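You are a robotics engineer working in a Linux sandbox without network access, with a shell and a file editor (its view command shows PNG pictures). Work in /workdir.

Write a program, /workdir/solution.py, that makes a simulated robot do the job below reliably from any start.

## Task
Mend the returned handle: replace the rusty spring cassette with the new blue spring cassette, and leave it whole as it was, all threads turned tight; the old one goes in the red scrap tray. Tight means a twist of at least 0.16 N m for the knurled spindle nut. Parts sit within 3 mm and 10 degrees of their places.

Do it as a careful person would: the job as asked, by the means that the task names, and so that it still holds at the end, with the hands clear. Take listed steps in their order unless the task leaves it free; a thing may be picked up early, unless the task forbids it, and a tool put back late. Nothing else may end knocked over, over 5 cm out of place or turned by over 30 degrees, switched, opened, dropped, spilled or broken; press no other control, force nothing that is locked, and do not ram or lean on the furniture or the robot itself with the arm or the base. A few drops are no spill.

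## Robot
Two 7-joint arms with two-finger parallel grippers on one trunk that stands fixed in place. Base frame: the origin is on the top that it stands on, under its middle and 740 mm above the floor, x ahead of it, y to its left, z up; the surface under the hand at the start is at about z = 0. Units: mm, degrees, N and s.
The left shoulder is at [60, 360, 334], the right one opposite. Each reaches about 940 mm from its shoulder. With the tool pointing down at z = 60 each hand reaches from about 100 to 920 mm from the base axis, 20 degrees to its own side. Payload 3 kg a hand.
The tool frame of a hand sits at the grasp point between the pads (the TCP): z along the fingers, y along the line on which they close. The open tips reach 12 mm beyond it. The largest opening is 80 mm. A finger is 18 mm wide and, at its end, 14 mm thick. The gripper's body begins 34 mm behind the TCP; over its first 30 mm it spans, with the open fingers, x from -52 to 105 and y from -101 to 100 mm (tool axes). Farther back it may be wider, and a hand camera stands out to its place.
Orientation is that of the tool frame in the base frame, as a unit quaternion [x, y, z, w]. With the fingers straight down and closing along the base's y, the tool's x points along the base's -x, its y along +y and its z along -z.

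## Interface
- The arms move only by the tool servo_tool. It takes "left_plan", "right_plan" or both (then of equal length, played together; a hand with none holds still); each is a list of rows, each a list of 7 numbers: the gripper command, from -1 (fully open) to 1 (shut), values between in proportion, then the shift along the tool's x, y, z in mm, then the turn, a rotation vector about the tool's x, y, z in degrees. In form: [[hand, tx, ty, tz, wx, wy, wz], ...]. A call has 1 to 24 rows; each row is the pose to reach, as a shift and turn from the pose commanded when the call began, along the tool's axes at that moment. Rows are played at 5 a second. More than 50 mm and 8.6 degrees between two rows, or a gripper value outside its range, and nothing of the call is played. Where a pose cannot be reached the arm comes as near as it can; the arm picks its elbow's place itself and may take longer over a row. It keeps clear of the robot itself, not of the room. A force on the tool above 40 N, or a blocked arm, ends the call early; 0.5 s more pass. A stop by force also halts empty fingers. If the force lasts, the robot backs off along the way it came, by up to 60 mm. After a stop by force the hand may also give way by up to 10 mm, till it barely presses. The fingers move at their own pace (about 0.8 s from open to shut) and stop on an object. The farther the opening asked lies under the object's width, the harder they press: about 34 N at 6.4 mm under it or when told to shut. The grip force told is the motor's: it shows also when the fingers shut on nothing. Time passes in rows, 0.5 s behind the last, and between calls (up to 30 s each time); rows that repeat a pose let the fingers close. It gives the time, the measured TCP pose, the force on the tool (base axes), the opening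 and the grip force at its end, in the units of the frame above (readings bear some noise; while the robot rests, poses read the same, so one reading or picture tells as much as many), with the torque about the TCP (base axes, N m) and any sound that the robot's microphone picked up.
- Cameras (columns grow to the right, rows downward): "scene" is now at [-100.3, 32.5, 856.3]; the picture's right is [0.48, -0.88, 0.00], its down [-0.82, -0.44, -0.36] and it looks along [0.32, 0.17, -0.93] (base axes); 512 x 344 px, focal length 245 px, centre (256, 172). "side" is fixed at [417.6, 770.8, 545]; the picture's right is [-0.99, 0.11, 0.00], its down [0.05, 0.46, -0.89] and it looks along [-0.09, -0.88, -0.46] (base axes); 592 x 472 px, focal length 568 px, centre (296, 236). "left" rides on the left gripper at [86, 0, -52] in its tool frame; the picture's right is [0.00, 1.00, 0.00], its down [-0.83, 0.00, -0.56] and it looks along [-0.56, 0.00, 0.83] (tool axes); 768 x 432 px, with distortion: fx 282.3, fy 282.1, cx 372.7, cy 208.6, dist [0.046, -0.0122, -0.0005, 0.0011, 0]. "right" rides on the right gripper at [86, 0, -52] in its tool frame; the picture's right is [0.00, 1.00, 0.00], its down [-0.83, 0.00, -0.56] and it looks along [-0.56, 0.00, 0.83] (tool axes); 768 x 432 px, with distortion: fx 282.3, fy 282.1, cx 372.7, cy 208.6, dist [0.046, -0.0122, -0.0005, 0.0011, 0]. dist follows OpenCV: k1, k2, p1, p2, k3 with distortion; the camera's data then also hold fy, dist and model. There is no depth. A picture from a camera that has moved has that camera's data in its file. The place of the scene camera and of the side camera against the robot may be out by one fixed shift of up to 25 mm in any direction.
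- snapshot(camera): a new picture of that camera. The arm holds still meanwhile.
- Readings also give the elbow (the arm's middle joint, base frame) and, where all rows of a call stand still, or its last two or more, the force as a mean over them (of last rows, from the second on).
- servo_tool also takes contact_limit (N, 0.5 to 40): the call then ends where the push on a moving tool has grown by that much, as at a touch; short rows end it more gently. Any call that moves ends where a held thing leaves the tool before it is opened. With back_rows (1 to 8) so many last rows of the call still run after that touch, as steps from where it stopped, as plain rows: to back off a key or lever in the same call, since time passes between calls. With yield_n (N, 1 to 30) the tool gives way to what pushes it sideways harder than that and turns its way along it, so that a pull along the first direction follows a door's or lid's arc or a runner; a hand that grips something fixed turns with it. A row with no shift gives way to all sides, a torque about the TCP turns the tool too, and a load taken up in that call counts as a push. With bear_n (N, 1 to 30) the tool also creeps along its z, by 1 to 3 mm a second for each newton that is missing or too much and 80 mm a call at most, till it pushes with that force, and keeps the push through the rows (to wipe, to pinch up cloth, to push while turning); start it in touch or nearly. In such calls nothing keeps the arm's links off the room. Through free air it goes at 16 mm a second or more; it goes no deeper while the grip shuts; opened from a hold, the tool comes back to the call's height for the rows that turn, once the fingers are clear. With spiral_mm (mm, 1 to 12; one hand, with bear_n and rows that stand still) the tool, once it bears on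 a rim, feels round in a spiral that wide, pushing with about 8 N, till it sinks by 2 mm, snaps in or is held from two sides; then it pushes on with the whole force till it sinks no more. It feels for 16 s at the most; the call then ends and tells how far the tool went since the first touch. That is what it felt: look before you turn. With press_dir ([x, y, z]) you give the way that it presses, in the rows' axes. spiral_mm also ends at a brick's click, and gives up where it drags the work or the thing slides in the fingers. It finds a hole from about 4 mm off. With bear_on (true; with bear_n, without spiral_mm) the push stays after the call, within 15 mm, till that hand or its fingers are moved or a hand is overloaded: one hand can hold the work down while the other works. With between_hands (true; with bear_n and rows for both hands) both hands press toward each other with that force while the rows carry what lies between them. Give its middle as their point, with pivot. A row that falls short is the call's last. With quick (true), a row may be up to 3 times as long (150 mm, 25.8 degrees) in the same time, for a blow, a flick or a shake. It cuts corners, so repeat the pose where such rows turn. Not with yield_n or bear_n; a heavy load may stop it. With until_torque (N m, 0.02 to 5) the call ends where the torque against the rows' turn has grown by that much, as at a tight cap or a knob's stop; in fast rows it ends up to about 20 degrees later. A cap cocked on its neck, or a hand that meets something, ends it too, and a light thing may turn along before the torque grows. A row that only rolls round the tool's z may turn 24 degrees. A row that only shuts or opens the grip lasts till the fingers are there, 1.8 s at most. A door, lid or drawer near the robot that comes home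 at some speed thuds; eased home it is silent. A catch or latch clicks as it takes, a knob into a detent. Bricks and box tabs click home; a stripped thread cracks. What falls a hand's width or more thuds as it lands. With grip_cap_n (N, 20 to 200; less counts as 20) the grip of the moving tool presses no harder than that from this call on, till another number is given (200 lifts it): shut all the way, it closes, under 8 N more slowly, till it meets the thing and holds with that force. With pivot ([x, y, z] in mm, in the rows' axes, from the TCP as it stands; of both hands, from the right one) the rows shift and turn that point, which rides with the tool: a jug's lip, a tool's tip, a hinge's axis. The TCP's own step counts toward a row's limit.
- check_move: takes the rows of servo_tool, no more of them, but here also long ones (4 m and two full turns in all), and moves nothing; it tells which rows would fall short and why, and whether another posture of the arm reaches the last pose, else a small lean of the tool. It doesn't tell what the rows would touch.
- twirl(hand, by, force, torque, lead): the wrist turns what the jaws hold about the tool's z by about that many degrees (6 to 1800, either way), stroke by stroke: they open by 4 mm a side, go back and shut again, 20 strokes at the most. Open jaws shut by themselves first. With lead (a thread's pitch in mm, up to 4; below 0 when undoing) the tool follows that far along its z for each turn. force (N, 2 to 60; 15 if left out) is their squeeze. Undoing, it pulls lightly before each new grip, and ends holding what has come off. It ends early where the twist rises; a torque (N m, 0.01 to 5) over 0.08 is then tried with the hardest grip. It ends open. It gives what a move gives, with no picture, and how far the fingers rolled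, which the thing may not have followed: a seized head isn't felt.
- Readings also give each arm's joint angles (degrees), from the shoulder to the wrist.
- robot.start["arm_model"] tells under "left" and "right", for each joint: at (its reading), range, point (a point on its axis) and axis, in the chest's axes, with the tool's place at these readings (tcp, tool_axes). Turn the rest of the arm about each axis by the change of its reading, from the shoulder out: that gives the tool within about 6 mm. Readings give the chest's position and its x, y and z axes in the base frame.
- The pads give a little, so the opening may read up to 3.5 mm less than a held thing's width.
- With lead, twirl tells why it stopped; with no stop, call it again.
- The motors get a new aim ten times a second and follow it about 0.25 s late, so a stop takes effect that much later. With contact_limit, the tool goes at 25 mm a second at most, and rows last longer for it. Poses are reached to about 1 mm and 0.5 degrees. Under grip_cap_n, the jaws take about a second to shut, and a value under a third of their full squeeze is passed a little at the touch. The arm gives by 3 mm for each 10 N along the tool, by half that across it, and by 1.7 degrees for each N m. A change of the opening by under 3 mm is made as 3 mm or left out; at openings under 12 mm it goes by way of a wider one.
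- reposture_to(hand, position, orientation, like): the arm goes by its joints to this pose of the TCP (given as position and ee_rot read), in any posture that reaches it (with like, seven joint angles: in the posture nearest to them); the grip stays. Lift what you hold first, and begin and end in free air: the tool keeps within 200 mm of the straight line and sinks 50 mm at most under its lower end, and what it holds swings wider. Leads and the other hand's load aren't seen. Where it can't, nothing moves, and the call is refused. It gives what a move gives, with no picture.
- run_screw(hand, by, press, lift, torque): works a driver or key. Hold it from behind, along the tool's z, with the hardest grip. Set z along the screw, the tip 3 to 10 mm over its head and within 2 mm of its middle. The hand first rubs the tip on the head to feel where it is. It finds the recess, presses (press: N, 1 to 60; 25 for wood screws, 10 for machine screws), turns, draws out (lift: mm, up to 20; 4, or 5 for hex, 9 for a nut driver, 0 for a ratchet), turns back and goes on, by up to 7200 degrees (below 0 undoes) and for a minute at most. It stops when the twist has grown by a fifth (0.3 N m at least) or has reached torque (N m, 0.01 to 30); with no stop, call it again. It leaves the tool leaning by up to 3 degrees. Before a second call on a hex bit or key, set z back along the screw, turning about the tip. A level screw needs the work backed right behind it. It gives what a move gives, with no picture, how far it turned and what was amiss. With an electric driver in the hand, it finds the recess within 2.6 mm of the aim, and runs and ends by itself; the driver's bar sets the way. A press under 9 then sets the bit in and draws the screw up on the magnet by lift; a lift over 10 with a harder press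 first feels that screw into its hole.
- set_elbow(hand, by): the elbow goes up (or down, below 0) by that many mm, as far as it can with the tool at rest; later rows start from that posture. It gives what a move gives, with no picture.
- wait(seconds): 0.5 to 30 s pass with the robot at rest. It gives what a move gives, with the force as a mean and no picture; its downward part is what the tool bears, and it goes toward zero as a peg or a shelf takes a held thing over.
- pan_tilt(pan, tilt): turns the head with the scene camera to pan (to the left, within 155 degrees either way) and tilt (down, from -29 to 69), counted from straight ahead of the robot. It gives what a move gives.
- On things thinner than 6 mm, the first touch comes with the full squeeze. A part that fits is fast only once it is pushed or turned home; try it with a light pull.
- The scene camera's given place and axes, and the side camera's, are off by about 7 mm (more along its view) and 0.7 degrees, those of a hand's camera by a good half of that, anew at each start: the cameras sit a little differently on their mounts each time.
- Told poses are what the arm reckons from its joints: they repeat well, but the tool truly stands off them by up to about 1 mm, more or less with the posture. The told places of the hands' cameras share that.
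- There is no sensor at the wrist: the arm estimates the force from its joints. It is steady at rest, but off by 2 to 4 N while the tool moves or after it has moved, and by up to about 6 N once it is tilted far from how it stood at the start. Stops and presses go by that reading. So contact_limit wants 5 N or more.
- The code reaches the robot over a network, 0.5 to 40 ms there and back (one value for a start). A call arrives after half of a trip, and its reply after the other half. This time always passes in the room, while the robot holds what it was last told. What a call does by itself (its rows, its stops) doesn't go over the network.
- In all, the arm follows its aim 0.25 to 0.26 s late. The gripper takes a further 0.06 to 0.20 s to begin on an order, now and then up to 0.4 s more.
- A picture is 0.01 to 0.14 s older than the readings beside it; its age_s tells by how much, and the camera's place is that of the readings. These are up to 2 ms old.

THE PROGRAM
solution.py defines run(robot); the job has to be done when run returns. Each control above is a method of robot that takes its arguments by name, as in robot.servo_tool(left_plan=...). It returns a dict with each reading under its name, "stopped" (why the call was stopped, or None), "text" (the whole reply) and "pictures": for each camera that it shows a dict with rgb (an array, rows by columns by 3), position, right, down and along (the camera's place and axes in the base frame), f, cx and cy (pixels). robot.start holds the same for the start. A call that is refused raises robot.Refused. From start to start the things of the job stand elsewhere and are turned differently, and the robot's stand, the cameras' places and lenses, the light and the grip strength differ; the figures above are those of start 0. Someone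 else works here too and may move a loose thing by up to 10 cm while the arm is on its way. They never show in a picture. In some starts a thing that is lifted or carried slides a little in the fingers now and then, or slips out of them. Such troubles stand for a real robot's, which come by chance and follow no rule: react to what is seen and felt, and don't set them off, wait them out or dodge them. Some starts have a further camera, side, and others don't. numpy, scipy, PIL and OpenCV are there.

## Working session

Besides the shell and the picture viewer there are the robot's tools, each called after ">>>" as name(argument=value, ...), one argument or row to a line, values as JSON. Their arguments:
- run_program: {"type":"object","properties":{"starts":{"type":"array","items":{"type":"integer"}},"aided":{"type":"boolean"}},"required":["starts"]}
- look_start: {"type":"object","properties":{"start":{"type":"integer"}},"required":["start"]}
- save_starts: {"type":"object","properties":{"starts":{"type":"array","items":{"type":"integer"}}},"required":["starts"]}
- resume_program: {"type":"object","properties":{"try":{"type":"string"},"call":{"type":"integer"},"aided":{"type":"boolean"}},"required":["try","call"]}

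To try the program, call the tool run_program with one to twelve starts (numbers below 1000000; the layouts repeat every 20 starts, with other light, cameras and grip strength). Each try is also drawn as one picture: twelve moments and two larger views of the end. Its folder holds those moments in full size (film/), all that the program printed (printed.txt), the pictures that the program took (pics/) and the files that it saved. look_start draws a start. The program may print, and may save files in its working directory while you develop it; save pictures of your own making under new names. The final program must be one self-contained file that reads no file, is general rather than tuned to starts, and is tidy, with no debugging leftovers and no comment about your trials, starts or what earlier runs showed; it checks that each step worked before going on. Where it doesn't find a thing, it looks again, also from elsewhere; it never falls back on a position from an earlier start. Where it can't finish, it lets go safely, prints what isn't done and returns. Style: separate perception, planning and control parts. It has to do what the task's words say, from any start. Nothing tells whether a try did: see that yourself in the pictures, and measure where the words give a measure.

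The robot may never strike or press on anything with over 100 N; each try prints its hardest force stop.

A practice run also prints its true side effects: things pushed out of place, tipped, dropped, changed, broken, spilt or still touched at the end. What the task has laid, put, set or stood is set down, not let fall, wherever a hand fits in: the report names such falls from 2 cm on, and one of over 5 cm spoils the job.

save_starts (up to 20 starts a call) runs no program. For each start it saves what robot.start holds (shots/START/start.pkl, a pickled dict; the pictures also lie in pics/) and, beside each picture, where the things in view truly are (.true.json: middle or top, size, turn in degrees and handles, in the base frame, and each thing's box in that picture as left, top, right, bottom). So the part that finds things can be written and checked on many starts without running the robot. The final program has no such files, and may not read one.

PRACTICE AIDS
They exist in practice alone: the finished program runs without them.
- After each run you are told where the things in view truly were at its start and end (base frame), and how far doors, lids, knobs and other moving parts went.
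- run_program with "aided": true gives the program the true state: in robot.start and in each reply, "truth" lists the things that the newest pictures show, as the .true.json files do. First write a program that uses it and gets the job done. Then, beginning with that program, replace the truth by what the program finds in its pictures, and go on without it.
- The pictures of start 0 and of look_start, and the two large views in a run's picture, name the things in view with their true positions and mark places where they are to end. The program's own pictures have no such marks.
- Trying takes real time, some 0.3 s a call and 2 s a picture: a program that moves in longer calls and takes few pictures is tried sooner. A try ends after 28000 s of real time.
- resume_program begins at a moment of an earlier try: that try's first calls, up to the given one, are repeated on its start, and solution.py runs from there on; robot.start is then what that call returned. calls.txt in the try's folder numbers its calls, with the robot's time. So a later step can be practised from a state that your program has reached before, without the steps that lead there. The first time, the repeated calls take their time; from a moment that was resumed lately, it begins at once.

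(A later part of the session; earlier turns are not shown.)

```bash
cd /workdir && cat src/b_perception.py
```

```text
# ======================================================================================
# Perception
# ======================================================================================

class View:
    """One picture of a hand camera: colour channels, and where points of the room lie in it."""

    def __init__(self, picture, mount_error):
        rgb = picture["rgb"].astype(np.float32)
        middle = rgb[: rgb.shape[0] * 2 // 3].reshape(-1, 3)[::5]
        plain = middle[middle.sum(1) > np.percentile(middle.sum(1), 45)]
        cast = np.median(plain / (plain.mean(1, keepdims=True) + 1), axis=0)
        rgb = cv2.GaussianBlur(rgb / (cast * np.median(plain.mean(1)) + 1), (0, 0), 0.6)
        r, g, b = np.moveaxis(rgb, 2, 0)
        self.rgb = rgb
        self.channels = np.stack([np.sqrt((r + g + b) / 3), b - r, (r + g) / 2 - b, 1.5 * (r - g)], axis=-1)
        axes = np.array([picture["right"], picture["down"], picture["along"]], float).T
        self.told = np.eye(4)
        self.told[:3, :3] = Rotation.from_matrix(axes).as_matrix()
        self.told[:3, 3] = picture["position"]
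        self.lens = picture["f"], picture.get("fy", picture["f"]), picture["cx"], picture["cy"]
        self.distortion = np.array(picture.get("dist", np.zeros(5)), float)
        self.correct(mount_error)

    def correct(self, mount_error):
        self.pose = self.told @ shift(*mount_error[:3]) @ turn(*mount_error[3:])
        self.place = self.pose[:3, 3]

    def project(self, points):
        local = (points - self.place) @ self.pose[:3, :3]
        depth = np.maximum(local[..., 2], 1.0)
        x, y = np.clip(local[..., 0] / depth, -1.6, 1.6), np.clip(local[..., 1] / depth, -1.2, 1.2)
        k1, k2, p1, p2, k3 = self.distortion
        r2 = x * x + y * y
        stretch = 1 + r2 * (k1 + r2 * (k2 + r2 * k3))
        fx, fy, cx, cy = self.lens
        return np.stack([cx + fx * (x * stretch + 2 * p1 * x * y + p2 * (r2 + 2 * x * x)),
                         cy + fy * (y * stretch + 2 * p2 * x * y + p1 * (r2 + 2 * y * y))], axis=-1)

    def inside(self, pixels):
        rows, columns = self.channels.shape[:2]
        u, v = pixels[..., 0], pixels[..., 1]
        return (u >= 1) & (u < columns - 2) & (v >= 1) & (v < rows - 2)

    def sample(self, pixels, channel):
        """Interpolated values of the given channels; outside the picture those of its border."""
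        rows, columns = self.channels.shape[:2]
        u, v = np.clip(pixels[..., 0], 0, columns - 1.001), np.clip(pixels[..., 1], 0, rows - 1.001)
        i, j = v.astype(int), u.astype(int)
        a, b, c = v - i, u - j, self.channels
        return ((c[i, j, channel] * (1 - b) + c[i, j + 1, channel] * b) * (1 - a)
                + (c[i + 1, j, channel] * (1 - b) + c[i + 1, j + 1, channel] * b) * a)

    def pixel_size(self, points):
        return np.linalg.norm(points - self.place, axis=-1) / self.lens[0]

    def seen_edges(self, outline, pose, offsets=0.0):
        """Places and normals of an outline's edges; a wall that faces the camera ends at its foot."""
        normals = outline[:, 3:5] @ pose[:3, :2].T
        points = carry(pose, outline[:, :3]) + offsets
        facing = ((self.place - points) * normals).sum(-1) > 0
        return points - (facing * outline[:, 5])[..., None] * pose[:3, 2], normals


def contrast_scores(view, outline, pose, offsets, width=1.2):
    """How well the outline fits the picture (up to 1) with its pose moved by each of the offsets."""
    channel, sign = outline[:, 6].astype(int), outline[:, 7]
    scores = []
    for chunk in np.array_split(offsets, len(offsets) // 1500 + 1):
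        points, normals = view.seen_edges(outline, pose, chunk[:, None])
        across = normals * np.maximum(width, view.pixel_size(points))[..., None]
        inner, outer = view.project(points - across), view.project(points + across)
        step = view.sample(inner, channel) - view.sample(outer, channel)
        step = np.where(sign == 0, 0.6 * np.abs(step), step * sign)
        scores.append((np.tanh(step / 0.15) * view.inside(outer)).mean(1))
    return np.concatenate(scores)


def best_turn(view, outline, pose, yaws, offsets, width=1.2):
    """The best of the pose's variants, turned by the yaws and moved by the offsets, with its score."""
    table = np.array([contrast_scores(view, outline, pose @ turn(0, 0, yaw), offsets, width) for yaw in yaws])
    i, j = np.unravel_index(table.argmax(), table.shape)
    return shift(*offsets[j]) @ pose @ turn(0, 0, yaws[i]), table[i, j]


def find_edges(view, outline, pose, reach):
    """For each edge point: the pixel of the strongest fitting edge across it, its normal, its strength."""
    points, normals = view.seen_edges(outline, pose)
    pixels = view.project(points)
    along = view.project(points + 0.5 * np.cross(pose[:3, 2], normals)) - pixels
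    across = np.c_[-along[:, 1], along[:, 0]] / (np.linalg.norm(along, axis=1, keepdims=True) + 1e-9)
    across *= np.sign(((view.project(points + 0.5 * normals) - pixels) * across).sum(1))[:, None]
    steps = np.arange(-reach - 3, reach + 3.01, 0.25)
    profile = view.sample(pixels[:, None] + steps[:, None] * across[:, None], outline[:, 6:7].astype(int))
    fall = -gaussian_filter1d(profile, 2.5, axis=1, order=1, mode="nearest") * 12
    fall = np.where(outline[:, 7:8] == 0, np.abs(fall), fall * outline[:, 7:8])
    peak = (fall > np.roll(fall, 1, 1)) & (fall >= np.roll(fall, -1, 1)) & (np.abs(steps) <= reach)
    best = np.argmax(fall * peak * (1 - 0.4 * (steps / reach) ** 2), axis=1).clip(1, len(steps) - 2)
    before, strength, after = (fall[np.arange(len(best)), best + k] for k in (-1, 0, 1))
    place = steps[best] + 0.125 * (before - after) / np.minimum(before - 2 * strength + after, -1e-9)
    found = peak[np.arange(len(best)), best] & view.inside(pixels)
    return pixels + np.where(found, place, 0)[:, None] * across, across, np.where(found, strength, 0)


def fit_edges(views, outline, pose_of, spread, reaches=(3, 2, 1.5), faint=0.04):
    """Fit parameters, each expected within its spread of zero, so that the outline lies on the edges.

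    Returns the parameters and the share of the outline that then lies on an edge.
    """
    spread = np.array(spread, float)
    values = np.zeros(len(spread))

    def misses(values):
        pose = pose_of(values)
        return np.concatenate([((view.project(view.seen_edges(outline, pose)[0]) - pixels) * across).sum(1)
                               for view, (pixels, across, _) in zip(views, edges)])

    for reach in reaches:
        pose = pose_of(values)
        edges = [find_edges(view, outline, pose, reach) for view in views]
        strength = np.concatenate([edge[2] for edge in edges])
        weight = np.clip(strength / (3 * faint), 0, 1) * (strength > faint)
        scale = reach / 4

        def residuals(values):
            miss = misses(values)
            return np.r_[weight * np.sign(miss) * np.sqrt(np.log1p((miss / scale) ** 2)), values / spread]

        values = least_squares(residuals, values, x_scale=spread, max_nfev=25).x
    return values, float(np.mean((np.abs(misses(values)) < 1.0) & (strength > faint)))


def fit_level(views, outline, pose, **options):
    """Refine the place and yaw of a thing whose height is known."""
    def pose_of(v):
        return shift(v[0], v[1], 0) @ pose @ turn(0, 0, v[2])

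    values, share = fit_edges(views, outline, pose_of, (5, 5, 10), **options)
    return pose_of(values), share


def peaks(offsets, scores, count, spacing):
    """The best few offsets that lie apart from one another."""
    scores, chosen = scores.copy(), []
    while len(chosen) < count and np.isfinite(scores.max()):
        chosen.append(offsets[scores.argmax()])
        scores[np.linalg.norm(offsets - chosen[-1], axis=1) < spacing] = -np.inf
    return chosen


def find_part(view, part, near, span, allowed=None):
    """The part's pose, standing at the height of the pose near and within span of it, and the fit's share."""
    step = float(np.clip(view.pixel_size(near[:3, 3]) * 1.5, 1.2, 2.2))
    offsets = grid(span, span, step)
    offsets = offsets[view.inside(view.project(near[:3, 3] + offsets + [0, 0, part.height]))]
    if allowed is not None and len(offsets):
        offsets = offsets[allowed(near[:3, 3] + offsets)]
    if not len(offsets):
        return near, 0.0
    scores = contrast_scores(view, part.rings[::2], near, offsets)
    yaws = np.arange(0, 360, 6.0) if part.keyed else [0.0]
    tries = [best_turn(view, part.outline, shift(*offset) @ near, yaws, grid(step, step, step / 2))
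             for offset in peaks(offsets, scores, 3, part.radius / 2)]
    pose, share = fit_level([view], part.outline, max(tries, key=lambda found: found[1])[0])
    return (pose if part.keyed else frame(pose[:3, 3], heading(near))), share


def find_on_spindle(view, part, handle):
    """The part's pose on the spindle, at its seat or caught higher up, and the fit's share."""
    heights = np.outer(np.arange(-3, 113 - part.seat), [0, 0, 1])
    yaws = np.arange(0, 360, 5.0) if part.keyed else [0.0]
    pose, _ = best_turn(view, part.outline, raised(handle, part.seat), yaws, heights)
    values, share = fit_edges([view], part.outline, lambda v: shift(*v[:3]) @ pose @ turn(0, 0, v[3]), (0.4, 0.4, 5, 10))
    return raised(pose, values[2]) @ turn(0, 0, values[3] * part.keyed), share


def find_in_hand(view, part, tool, grip, search):
    """The grip (the tool's pose in the part's frame) that the picture shows, and the fit's share.

    The jaws keep the part between them; it may have slid along the pads, and tipped or turned there.
    """
    def pose_of(v):
        return tool @ shift(v[0], v[1], v[2]) @ turn(0, v[3], 0) @ inverse(grip) @ turn(0, 0, v[4])

    start = np.zeros(5)
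    if search:
        slides = grid(8, 8, 1.0)[:, [0, 2, 1]]
        tries = [(contrast_scores(view, part.outline, pose_of([0, 0, 0, tip, yaw]), slides @ tool[:3, :3].T, 0.8)
                  - 0.002 * np.linalg.norm(slides, axis=1) - 0.001 * (abs(tip) + abs(yaw)), tip, yaw)
                 for tip in range(-24, 25, 6) for yaw in ((-8, 0, 8) if part.keyed else (0,))]
        scores, tip, yaw = max(tries, key=lambda found: found[0].max())
        start = np.r_[slides[scores.argmax()], tip, yaw]
    values, share = fit_edges([view], part.outline, lambda v: pose_of(start + v), (1.5, 1, 1.5, 2, 5))
    return inverse(pose_of(start + values)) @ tool, share


def picture_shift(view, outline, pose, other):
    """By how many pixels the outline lies elsewhere in the picture at the other pose."""
    pixels = [view.project(carry(p, outline[:, :3])) for p in (pose, other)]
    return float(np.linalg.norm(pixels[0] - pixels[1], axis=1).mean())


def colour_blobs(view, channel, least, height, area_range):
    """Level patches of a colour at a height, of about the given area, as poses with y along their length."""
    colour = view.channels[..., channel] / (view.rgb.mean(-1) + 0.15)
    mask = cv2.morphologyEx((colour > least).astype(np.uint8), cv2.MORPH_CLOSE, np.ones((3, 3), np.uint8))
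    fx, fy, cx, cy = view.lens
    matrix = np.array([[fx, 0, cx], [0, fy, cy], [0, 0, 1.0]])
    found = []
    for contour in cv2.findContours(mask, cv2.RETR_EXTERNAL, cv2.CHAIN_APPROX_SIMPLE)[0]:
        flat = cv2.undistortPoints(contour.astype(np.float64), matrix, view.distortion)[:, 0]
        rays = np.c_[flat, np.ones(len(flat))] @ view.pose[:3, :3].T
        if len(rays) < 4 or rays[:, 2].max() > -0.2:
            continue
        points = view.place + rays * ((height - view.place[2]) / rays[:, 2:])
        (x, y), (width, length), angle = cv2.minAreaRect(points[:, :2].astype(np.float32))
        if area_range[0] < width * length < area_range[1]:
            found.append(frame((x, y, 0), wrap(2 * (angle + (90 if width > length else 0))) / 2))
    return found


def find_handle(view):
    """The handle in its holder, found by its yellow label; None if it isn't seen."""
    tries = [best_turn(view, HOLDER, label @ turn(0, 0, way + yaw) @ shift(0, -60, 0), [0.0], grid(4, 4, 2), 3.0)
             for label in colour_blobs(view, YELLOW, 0.45, PLATE_TOP, (550, 1400))
             for way in (0, 180) for yaw in np.arange(-8, 9, 2.0)]
    if not tries:
        return None
    pose, score = max(tries, key=lambda found: found[1])
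    return fit_level([view], HOLDER, pose)[0] if score > 0.5 else None


def find_tray(view):
    """The red tray; None if it isn't seen whole."""
    tries = [fit_level([view], TRAY, tray, reaches=(10, 5, 2.5))
             for tray in colour_blobs(view, RED, 0.6, 20, (13000, 26000))]
    pose, share = max(tries, key=lambda found: found[1], default=(None, 0))
    return pose if share > 0.4 else None


def find_leaflet(views, handle):
    """The leaflet that stands behind the handle, found by its print; None if it isn't seen."""
    patches = [(np.c_[np.zeros(14), np.tile(np.linspace(left, right, 7), 2), np.repeat([bottom + 2, top - 2], 7)],
                np.full(14, shade)) for left, right, bottom, top, shade in LEAFLET_PRINT]
    spots = carry(LEAFLET_SLOPE, np.vstack([patch[0] for patch in patches]))
    shades = np.concatenate([patch[1] for patch in patches])

    def scores(pose, offsets):
        total = 0.0
        for view in views:
            pixels = view.project(carry(pose, spots) + offsets[:, None])
            seen = view.inside(pixels)
            light = np.minimum(view.sample(pixels, LIGHT), 1.1)
            count = seen.sum(1, keepdims=True) + 1e-6
            light = (light - (light * seen).sum(1, keepdims=True) / count) * seen
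            total = total + (light * shades).sum(1) / np.sqrt(((light ** 2).sum(1) + 0.3) * len(shades))
        return total / len(views)

    pose, score = handle @ shift(200, 0, 0), 0.0
    for offsets, yaws in ((grid(144, 240, 12), np.arange(-32, 33, 4)), (grid(12, 12, 3), np.arange(-4, 5))):
        table = np.array([scores(pose @ turn(0, 0, yaw), offsets) for yaw in yaws])
        i, j = np.unravel_index(table.argmax(), table.shape)
        pose, score = shift(*offsets[j]) @ pose @ turn(0, 0, yaws[i]), table[i, j]
    return pose if score > 0.35 else None


def calibrate(views, handle):
    """From close views of the handle from several sides: the camera's mount error and the handle's pose."""
    label = np.array([[0, 60, PLATE_TOP]])
    seen = [view.project(carry(best_turn(view, PLATE, handle, [0.0], grid(14, 14, 1))[0], label)) for view in views]
    spread = np.array([4, 4, 4, 0.4, 0.4, 0.4, 10, 10, 2])

    def pose_of(values):
        for view in views:
            view.correct(values[:6])
        return shift(*values[6:8], 0) @ handle @ turn(0, 0, values[8])

    def label_misses(values):
        middle = carry(pose_of(values), label)
        return np.r_[np.ravel([view.project(middle) - pixel for view, pixel in zip(views, seen)]) / 2, values / spread]

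    rough = least_squares(label_misses, np.zeros(9)).x
    values, share = fit_edges(views, PLATE, lambda values: pose_of(rough + values), spread, reaches=(6, 3, 2, 1.5))
    return (rough + values)[:6], pose_of(rough + values), share
```

```bash
cd /workdir && cat src/c_planning.py
```

```text
# ======================================================================================
# Planning
# ======================================================================================

HOVER = 75.0                                    # the hand looks at its work from this far back
PARKED = np.array([-50.0, -30, 0, 140, 0, 70, 0])
CLOSEST = 3.0                                   # least gap between the arm and the room
EASY = 4.0                                      # a carry that costs less needs no change of grip
SWEEP = 4.0                                     # what it costs to take a part from aside
WIDEST = 80.0
FINGER_BALLS = 16
LEANS = (0, 10, 20, 30, 40)
EVERY_WAY = np.arange(0, 360, 15)
CAMERA_PLACE, CAMERA_AXIS = np.array([86.0, 0, -52]), np.array([-0.56, 0, 0.83])
STRAIGHT_DOWN = 34                              # the lean at which the camera looks straight down


def part_balls(part):
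    """Balls (x, y, z, radius) that cover a part, in its frame."""
    size = min(part.height / 2, 7.0)
    angles = np.radians(np.arange(0, 360, 30))
    rim = (part.radius - size + 2) * np.c_[np.cos(angles), np.sin(angles)]
    return np.array([(x, y, z, size) for x, y in [*rim, (0, 0), (part.reach - size, 0)] for z in (size, part.height - size)])


def hand_balls(opening):
    """Balls (x, y, z, radius) that cover the hand, in the tool frame; those of the fingers come first."""
    half = opening / 2
    fingers = [(x, s * (half + y), z, r) for s in (-1, 1) for x in (-3, 3)
               for y, z, r in ((7, 5, 7), (8, -6, 8), (14, -18, 10), (20, -28, 11))]
    body = [(x, y, z, 16) for x in (-15, 15) for y in np.linspace(-86, 86, 8) for z in (-50, -78, -106)]
    block = [(-45, y, z, 9) for y in (-9, 9) for z in (-41, -62)]
    camera = [(86, 0, -52, 21), (66, 0, -74, 11), (46, 0, -90, 11)]
    wrist = [(0, 0, z, 48) for z in (-135, -175, -215)]
    return np.array(fingers + body + block + camera + wrist, float)


class Chain:
    """The kinematics of one arm. Its methods take stacks of postures, in degrees."""

    def __init__(self, model, chest):
        self.zero = np.array(model["at"], float)
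        self.low, self.high = np.array(model["range"], float).T
        self.points = carry(chest, np.array(model["point"], float))
        self.axes = np.array(model["axis"], float) @ chest[:3, :3].T
        self.axes /= np.linalg.norm(self.axes, axis=1, keepdims=True)
        self.tool = chest @ shift(*model["tcp"])
        self.tool[:3, :3] = chest[:3, :3] @ Rotation.from_matrix(np.transpose(model["tool_axes"])).as_matrix()
        self.shoulder = self.points[1]

    def forward(self, joints):
        """The tool's poses, and a point on and the direction of each joint's axis."""
        joints = np.atleast_2d(joints)
        link, points, axes = np.tile(np.eye(4), (len(joints), 1, 1)), [], []
        for point, axis, angles in zip(self.points, self.axes, (joints - self.zero).T):
            points.append(link[:, :3, :3] @ point + link[:, :3, 3])
            axes.append(link[:, :3, :3] @ axis)
            step = np.tile(np.eye(4), (len(joints), 1, 1))
            step[:, :3, :3] = Rotation.from_rotvec(np.outer(angles, axis), degrees=True).as_matrix()
            step[:, :3, 3] = point - step[:, :3, :3] @ point
            link = link @ step
        return link @ self.tool, np.stack(points, 1), np.stack(axes, 1)

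    def usual_postures(self, tools, swivel=0.0):
        """Rough postures with the elbow up, from which to solve for the tool poses."""
        x, y = (tools[:, :2, 3] - 200 * tools[:, :2, 2] - self.shoulder[:2]).T
        bearing = np.degrees(np.arctan2(y, x)) * self.axes[0, 2]
        joints = np.tile([0.0, 10, swivel, 130, 0, 40, 0], (len(tools), 1))
        joints[:, 0] = bearing - swivel
        error = np.swapaxes(self.forward(joints)[0], 1, 2)[:, :3, :3] @ tools[:, :3, :3]
        roll = np.degrees(np.arctan2(error[:, 1, 0] - error[:, 0, 1], error[:, 0, 0] + error[:, 1, 1]))
        joints[:, 6] = roll * np.sign(self.axes[6] @ self.tool[:3, 2])
        return joints

    def solve(self, tools, joints):
        """Postures for the tool poses, near the given ones, and how far they keep from the joints' ends."""
        joints, middle = np.array(joints, float), (self.low[6] + self.high[6]) / 2
        for _ in range(25):
            poses, points, axes = self.forward(joints)
            twist = Rotation.from_matrix(tools[:, :3, :3] @ np.swapaxes(poses[:, :3, :3], 1, 2)).as_rotvec()
            error = np.c_[(tools - poses)[:, :3, 3] / 300, twist]
            if np.abs(error).max() < 1e-4:
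                break
            rates = np.concatenate([np.cross(axes, poses[:, None, :3, 3] - points) / 300, axes], axis=2)
            change = (rates @ np.linalg.solve(np.swapaxes(rates, 1, 2) @ rates + 1e-3 * np.eye(6),
                                              error[..., None]))[..., 0]
            joints += np.degrees(change * np.minimum(1, 0.4 / (np.abs(change).max(1, keepdims=True) + 1e-9)))
            joints[:, :6] = joints[:, :6].clip(self.low[:6], self.high[:6])
        joints[:, 6] = middle + wrap(joints[:, 6] - middle)
        slack = np.minimum(joints - self.low, self.high - joints).min(1)
        return joints, np.where(np.abs(error).max(1) < 2e-3, slack, -1.0)

    def drawn_in(self, joints):
        """The posture with the hand high and near the shoulder, facing the same way."""
        return np.r_[joints[0] + joints[2], PARKED[1:6], joints[6]].clip(self.low + 5, self.high - 5)

    def balls(self, joints):
        """The tool's poses, and the centres and radii of balls that cover the forearm and the upper arm."""
        poses, points, axes = self.forward(joints)
        shoulder, elbow, wrist = points[:, 1], points[:, 3], points[:, 5]
        forearm = axes[:, 4] * np.sign(((wrist - elbow) * axes[:, 4]).sum(1, keepdims=True))
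        centres = [wrist + s * axes[:, 5] - d * forearm for d in (0, 75, 150) for s in (-45, 45)]
        centres += [wrist - d * forearm for d in (230, 300)] + [elbow + s * axes[:, 3] for s in (-55, 55)]
        centres += [shoulder + s * (points[:, 2] - shoulder) for s in (0.35, 0.7)]
        centres += [shoulder + s * axes[:, 1] for s in (-65, 65)]
        return poses, np.stack(centres, 1), np.array([55.0] * 6 + [62] * 6 + [66] * 2)


def box(pose, x0, x1, y0, y1, z0, z1):
    middle = shift((x0 + x1) / 2, (y0 + y1) / 2, (z0 + z1) / 2)
    return inverse(pose @ middle), np.array([x1 - x0, y1 - y0, z1 - z0]) / 2, 0.0


def drum(pose, radius, z0, z1):
    return inverse(pose @ shift(0, 0, (z0 + z1) / 2)), np.array([radius, (z1 - z0) / 2]), 0.0


def ball(centre, radius):
    return shift(*-centre), np.zeros(3), radius


def gaps(solids, centres, radii):
    """For each set of balls (n, k, 3): its least distance from the solids."""
    least = np.full(len(centres), np.inf)
    for into, half, rounding in solids:
        local = np.abs(centres @ into[:3, :3].T + into[:3, 3])
        if len(half) == 2:
            local = np.stack([np.hypot(local[..., 0], local[..., 1]), local[..., 2]], axis=-1)
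        beyond = local - half
        distance = np.linalg.norm(np.maximum(beyond, 0), axis=-1) + np.minimum(beyond.max(-1), 0)
        least = np.minimum(least, (distance - rounding - radii).min(-1))
    return least


class Room:
    """What is known of the bench: the fixed things, and where the loose parts lie."""

    def __init__(self, chains):
        self.chains = chains
        self.handle = self.tray = self.leaflet = None
        self.parts = {}

    def clamps(self):
        return [] if self.handle is None else [box(self.handle, -50, 50, y - 14, y + 14, 0, 94) for y in (-100, 100)]

    def furniture(self):
        here = np.eye(4)
        solids = [drum(here, 48, 0, 85), box(here, -170, 78, -28, 28, 84, 108),
                  box(shift(-15, 0, 100) @ turn(0, -10, 0), -18, 18, -16, 16, 0, 800)]
        for chain in self.chains.values():
            foot = shift(*chain.shoulder[:2], 0)
            solids += [box(foot, -135, 15, -90, 90, 0, 90), drum(foot, 75, 0, 90), drum(foot, 64, 90, 390)]
        if self.handle is None:
            return solids + [box(here, 130, 1000, -700, 700, 0, 275)]
        solids += self.clamps() + [box(self.handle, *size) for size in (
            (-56, 56, -151, 151, 0, 8), (-36, 36, -124, 124, 0, PLATE_TOP - 1), (-80, 0, -13, 13, 0, 40),
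            (-4, 4, -4, 4, 0, 110))]
        solids += [box(self.handle, 225, 800, -900, 900, 0, 140), box(self.handle, 385, 800, -900, 900, 0, 900)]
        if self.leaflet is None:
            solids.append(box(self.handle @ shift(70, 0, 0) @ LEAFLET_SLOPE, 0, 300, -330, 330, 0, 310))
        else:
            solids += [box(self.leaflet @ LEAFLET_SLOPE, -6, 10, -215, 215, 0, 312),
                       box(self.leaflet, 40, 200, -215, 215, 0, 70)]
        if self.tray is not None:
            solids += [box(self.tray, *size, 0, 27) for size in (
                (-57, -50, -77, 77), (50, 57, -77, 77), (-57, 57, -77, -70), (-57, 57, 70, 77))]
        return solids

    def loose(self, without):
        return [drum(pose, part.reach, 0, part.height) for part, pose in self.parts.items() if part not in without]

    def parked_arm(self, working):
        _, centres, radii = next(chain for side, chain in self.chains.items() if side != working).balls(PARKED)
        return [ball(centre, radius) for centre, radius in zip(centres[0], radii)]

    def stacked(self):
        return [part for part, pose in self.parts.items() if self.handle is not None and apart(pose, self.handle) < 6]

    def set_handle(self, handle):
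        """Take a better pose for the handle, and with it for the parts on its spindle."""
        self.parts.update({part: handle @ inverse(self.handle) @ self.parts[part] for part in self.stacked()})
        self.handle = handle

    def ground(self, places):
        """The height of what a part would lie on at each of the places (n, 3)."""
        heights = np.where(self.open_bench(places, 2, list(self.parts)), 0.0, np.nan)
        for pose, half, height in ((self.tray, (45, 65), TRAY_FLOOR), (self.handle, (55, 150), HOLDER_FOOT),
                                   (self.handle, (34, 120), PLATE_TOP)):
            heights[(np.abs(carry(inverse(pose), places)[:, :2]) < half).all(1)] = height
        return heights

    def open_bench(self, places, gap, without=()):
        """Which of the places (n, 3) have that much free bench round them."""
        solids = self.furniture() + self.loose(without) + [box(self.tray, -57, 57, -77, 77, 0, 27)]
        return gaps(solids, places[:, None] * [1, 1, 0] + [0, 0, 6], gap) > 0


@dataclass
class Goal:
    """The poses in which a part may end, and what each costs."""
    places: np.ndarray
    costs: np.ndarray
    on_spindle: bool = False

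    @classmethod
    def among(cls, spots, costs, yaws, on_spindle=False):
        places = np.array([spot @ turn(0, 0, yaw) for spot in spots for yaw in yaws])
        return cls(places, np.repeat(np.array(costs, float), len(yaws)), on_spindle)


@dataclass
class Leg:
    """One carry of a part: by which arm, with which grip (the tool's pose in the part's frame), and where to.

    In a tight place the wide open jaws come down aside of the part and sweep it to their middle.
    """
    side: str
    grip: np.ndarray
    aside: float
    opening: float
    goal: Goal
    cost: float

    def tool(self, pose):
        return pose @ self.grip @ shift(0, self.aside, 0)


class Planner:
    """Chooses arm, grip, places and ways that keep clear of the room."""

    def __init__(self, room):
        self.room = room

    def clearance(self, side, joints, opening, solids, load=None):
        """For each posture the gap between the arm, with its load (balls in the tool frame), and the solids."""
        tools, centres, radii = self.room.chains[side].balls(joints)
        hand = hand_balls(opening) if load is None else np.vstack([hand_balls(opening), load])
        return np.minimum(gaps(solids, carry(tools, hand[:, :3]), hand[:, 3]), gaps(solids, centres[:, :10], radii[:10]))

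    def stances(self, side, tools, opening, part=None, back=HOVER):
        """For each tool pose: what it costs to work there (inf if the arm can't), and the posture to look from."""
        room, chain = self.room, self.room.chains[side]
        on_spindle = room.handle is not None and apart(tools[0], room.handle) < 10
        solids = room.furniture() + room.parked_arm(side) + room.loose([part] + room.stacked() * on_spindle)
        (fingers, body), hovers = np.split(hand_balls(opening), [FINGER_BALLS]), tools @ shift(0, 0, -back)
        gap = np.min([gaps(solids, carry(tools @ shift(0, 0, -back * share), body[:, :3]), body[:, 3])
                      for share in (0, 0.33, 0.67, 1)], axis=0)
        gap = np.minimum(gap, (carry(tools, body[:, :3])[..., 2] - body[:, 3]).min(1))
        beside_fingers = solids if tools[0, 2, 3] < PLATE_TOP else room.clamps()
        gap = np.minimum(gap, gaps(beside_fingers, carry(tools, fingers[:, :3]), fingers[:, 3]))
        costs, postures = np.full(len(tools), np.inf), np.zeros((len(tools), 7))
        free = np.flatnonzero(gap > CLOSEST)
        for swivel in (0, -45, 45) if len(free) else ():
            low, low_slack = chain.solve(tools[free], chain.usual_postures(tools[free], swivel))
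            high, high_slack = chain.solve(hovers[free], low)
            slack = np.where(np.abs(high - low).max(1) < 40, np.minimum(low_slack, high_slack), -1)
            least = np.minimum.reduce([gap[free]] + [gaps(solids, centres[:, :10], radii[:10]) - 4
                                                     for _, centres, radii in map(chain.balls, (low, high))])
            cost = (np.maximum(0, 18 - slack) / 5) ** 2 + (np.maximum(0, 16 - least) / 5) ** 2 + abs(swivel) / 60
            cost[(slack < 8) | (least < CLOSEST)] = np.inf
            better = cost < costs[free]
            costs[free[better]], postures[free[better]] = cost[better], high[better]
        return costs, postures

    def sights(self, side, spot, distance, lean, start):
        """Postures from which the camera looks at the spot from that far off, the handiest first."""
        back = shift(*-(CAMERA_PLACE + distance * CAMERA_AXIS))
        yaws = EVERY_WAY if distance < 300 else np.array([0, -15, 15, -30, 30])
        costs, postures = self.stances(side, np.array([tool_pose(spot, yaw, lean) @ back for yaw in yaws]), WIDEST, back=0)
        costs += np.abs(postures - start).max(1) / 200 if distance < 300 else np.abs(yaws) / 10
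        return [postures[i] for i in np.argsort(costs) if costs[i] < 6]

    def calibration_postures(self, side, start):
        """Postures for close views of the handle from as many sides as the arm can."""
        spot = (self.room.handle @ shift(0, 30, PLATE_TOP))[:3, 3]
        slanted = sorted(self.sights(side, spot, 185, 0, start), key=lambda joints: joints[6])
        chosen = [slanted[i] for i in sorted(set(np.linspace(0, len(slanted) - 1, 4).astype(int))) if slanted]
        if chosen and abs(chosen[0][6] - start[6]) > abs(chosen[-1][6] - start[6]):
            chosen.reverse()
        return self.sights(side, spot, 200, STRAIGHT_DOWN - 4, start)[:1] + chosen

    def spindle(self, part):
        yaws = [part.lug_way] if part.keyed else EVERY_WAY
        return Goal.among([raised(self.room.handle, part.seat)], [0], yaws, on_spindle=True)

    def plate(self, part, along):
        yaws = [part.lug_way] if part.keyed else EVERY_WAY
        return Goal.among([self.room.handle @ shift(0, along, PLATE_TOP)], [0], yaws)

    def tray(self):
        offsets = grid(14, 28, 14)
        spots = [self.room.tray @ shift(x, y, TRAY_FLOOR) for x, y, _ in offsets]
        return Goal.among(spots, np.linalg.norm(offsets, axis=1) / 20, EVERY_WAY[::2])

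    def bench(self, part):
        """Free places on the bench, the roomy ones near the handle first."""
        room = self.room
        spots = grid(160, 400, 40) + [260, 0, 0]
        spots = spots[room.open_bench(spots, part.reach + 20, [part])]
        cramped = sum(~room.open_bench(spots, gap, [part]) for gap in (60, 75, 90))
        crowded = sum(np.linalg.norm(spots - pose[:3, 3], axis=1) < 170
                      for other, pose in room.parts.items() if other is not part and pose[2, 3] < 2)
        detour = sum(np.linalg.norm(spots - pose[:3, 3], axis=1) for pose in (room.handle, room.parts.get(part, room.handle)))
        costs = detour / 300 + 0.5 * cramped + 2 * crowded
        return Goal.among([shift(*spot) for spot in spots], costs, EVERY_WAY[::2])

    @staticmethod
    def grips(part, lean=0, lug_free=False, yaws=EVERY_WAY):
        """Tool poses in the part's frame, with their costs. In the handle the fingers must keep off the lug."""
        off_square = np.abs(wrap(2 * yaws)) / 2 * part.keyed
        usable = (off_square <= 30) | lug_free
        tips = part.rise + 9 * np.sin(np.radians(lean))
        grips = [tool_pose((0, 0, tips + 3), yaw, lean) @ shift(0, 0, -9) for yaw in yaws[usable]]
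        return np.array(grips), lean / 10 + 0.4 * np.minimum(off_square[usable] / 30, 2) ** 2

    def best_place(self, side, part, grip, goal, start=None):
        """Where in the goal the arm best puts the part with that grip: cost, the part's pose, posture above it."""
        best = np.inf, None, None
        order = np.argsort(goal.costs)
        for batch in np.array_split(order, len(order) // 200 + 1):
            if goal.costs[batch[0]] >= best[0]:
                break
            costs, postures = self.stances(side, goal.places[batch] @ grip, part.opening, part)
            costs += goal.costs[batch] + (0 if start is None else np.abs(postures - start).max(1) / 200)
            if costs.min() < best[0]:
                best = costs.min(), goal.places[batch[costs.argmin()]], postures[costs.argmin()]
        return best

    def direct_leg(self, side, part, goal):
        """The best way in which the arm takes the part from where it lies to the goal; None if it can't."""
        stacked = part in self.room.stacked()
        leans = (0,) if goal.on_spindle or (stacked and part is not OLD) else LEANS
        lug_free = not (goal.on_spindle or stacked)
        best, least = None, np.inf
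        for way, lean in itertools.product((0, -1, 1) if lug_free else (0,), leans):
            if SWEEP * abs(way) + lean / 10 + goal.costs.min() >= least:
                continue
            grips, costs = self.grips(part, lean, lug_free, np.arange(0, 360, 5) if way else EVERY_WAY)
            opening = WIDEST if way else part.opening
            toward_lug = -way * grips[:, 0, 1]
            asides = way * (opening / 2 - 3.5 - np.maximum(part.radius, (part.reach + 1) * toward_lug))
            tools = self.room.parts[part] @ grips @ np.array([shift(0, aside, 0) for aside in asides])
            costs = costs + SWEEP * abs(way) + self.stances(side, tools, opening, part)[0]
            for i in np.argsort(costs)[:len(costs) if len(goal.places) == 1 else 1]:
                if costs[i] + goal.costs.min() < least:
                    cost = costs[i] + self.best_place(side, part, grips[i], goal)[0]
                    if cost < least:
                        best, least = Leg(side, grips[i], asides[i], opening, goal, cost), cost
        return best

    def handover(self, sides, part, goal):
        """The places on the bench from which one of the arms can take the part on to the goal."""
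        grips, grip_costs = self.grips(part)
        bench, onward = self.bench(part), np.inf
        for side in sides:
            costs = grip_costs + [self.best_place(side, part, grip, goal)[0] for grip in grips]
            if np.isfinite(costs.min()):
                there = self.stances(side, bench.places @ grips[costs.argmin()], part.opening, part)[0]
                onward = np.minimum(onward, there + costs.min())
        costs = bench.costs + 2 * onward
        return Goal(bench.places[np.isfinite(costs)], costs[np.isfinite(costs)])

    def next_leg(self, part, goal, fitter):
        """The next carry toward the goal. Only the arm called fitter works on the spindle."""
        def best(sides, goal):
            legs = [self.direct_leg(side, part, goal) for side in sides] if len(goal.places) else []
            return min(filter(None, legs), key=lambda leg: leg.cost + 3 * (leg.side != fitter), default=None)

        takers = [fitter] if part in self.room.stacked() else list(self.room.chains)
        bringers = [fitter] if goal.on_spindle else list(self.room.chains)
        direct = best([side for side in takers if side in bringers], goal)
        if direct and direct.cost < EASY:
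            return direct
        relay = best(takers, self.handover(bringers, part, goal))
        return direct if direct and (relay is None or direct.cost < relay.cost) else relay

    def fitter(self):
        """The arm that stands better to the whole length of the handle."""
        tools = np.vstack([self.room.handle @ shift(0, y, 120) @ self.grips(NUT)[0] for y in (-90, 0, 90)])
        return min(self.room.chains, key=lambda side: np.minimum(self.stances(side, tools, 50)[0], 5).mean())

    def route(self, side, start, goal, opening, load=None):
        """Postures that lead from one to the other, clear of the room; None if there are none."""
        room, chain = self.room, self.room.chains[side]
        solids = room.furniture() + room.parked_arm(side) + room.loose([])
        ends = np.array([start, goal])
        wanted = min(20.0, self.clearance(side, ends, opening, solids, load).min() - 2)
        best, widest = None, min(CLOSEST, wanted)
        for way in self.detours(chain, ends):
            stops = [start] + way + [goal]
            path = np.vstack([np.linspace(a, b, int(np.abs(b - a).max() / 3) + 2) for a, b in zip(stops, stops[1:])])
            gap = self.clearance(side, path, opening, solids, load).min()
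            if gap >= wanted:
                return stops[1:]
            if gap > widest:
                best, widest = stops[1:], gap
        return best

    @staticmethod
    def detours(chain, ends):
        """Lists of postures to pass between the two ends, the plain ones first."""
        tools, lifts = chain.forward(ends)[0], []
        for height, outward in itertools.product((150, 200, 260, 330, 400), (0, 90)):
            lifted = tools.copy()
            lifted[:, 2, 3] = np.maximum(tools[:, 2, 3], height)
            lifted[:, 0, 3] += outward * (tools[:, 0, 3] < 200)
            joints, slack = chain.solve(lifted, ends)
            useful = (slack > 5) & (np.abs(lifted - tools).max((1, 2)) > 10) & (np.abs(joints - ends).max(1) < 70)
            lifts.append([[joints[i]] * int(useful[i]) for i in (0, 1)])
        drawn_in = [chain.drawn_in(joints) for joints in ends]
        for middle in ([], drawn_in[:1], drawn_in[1:], drawn_in):
            for leaving, arriving in [([], [])] + lifts:
                yield leaving + middle + arriving
```

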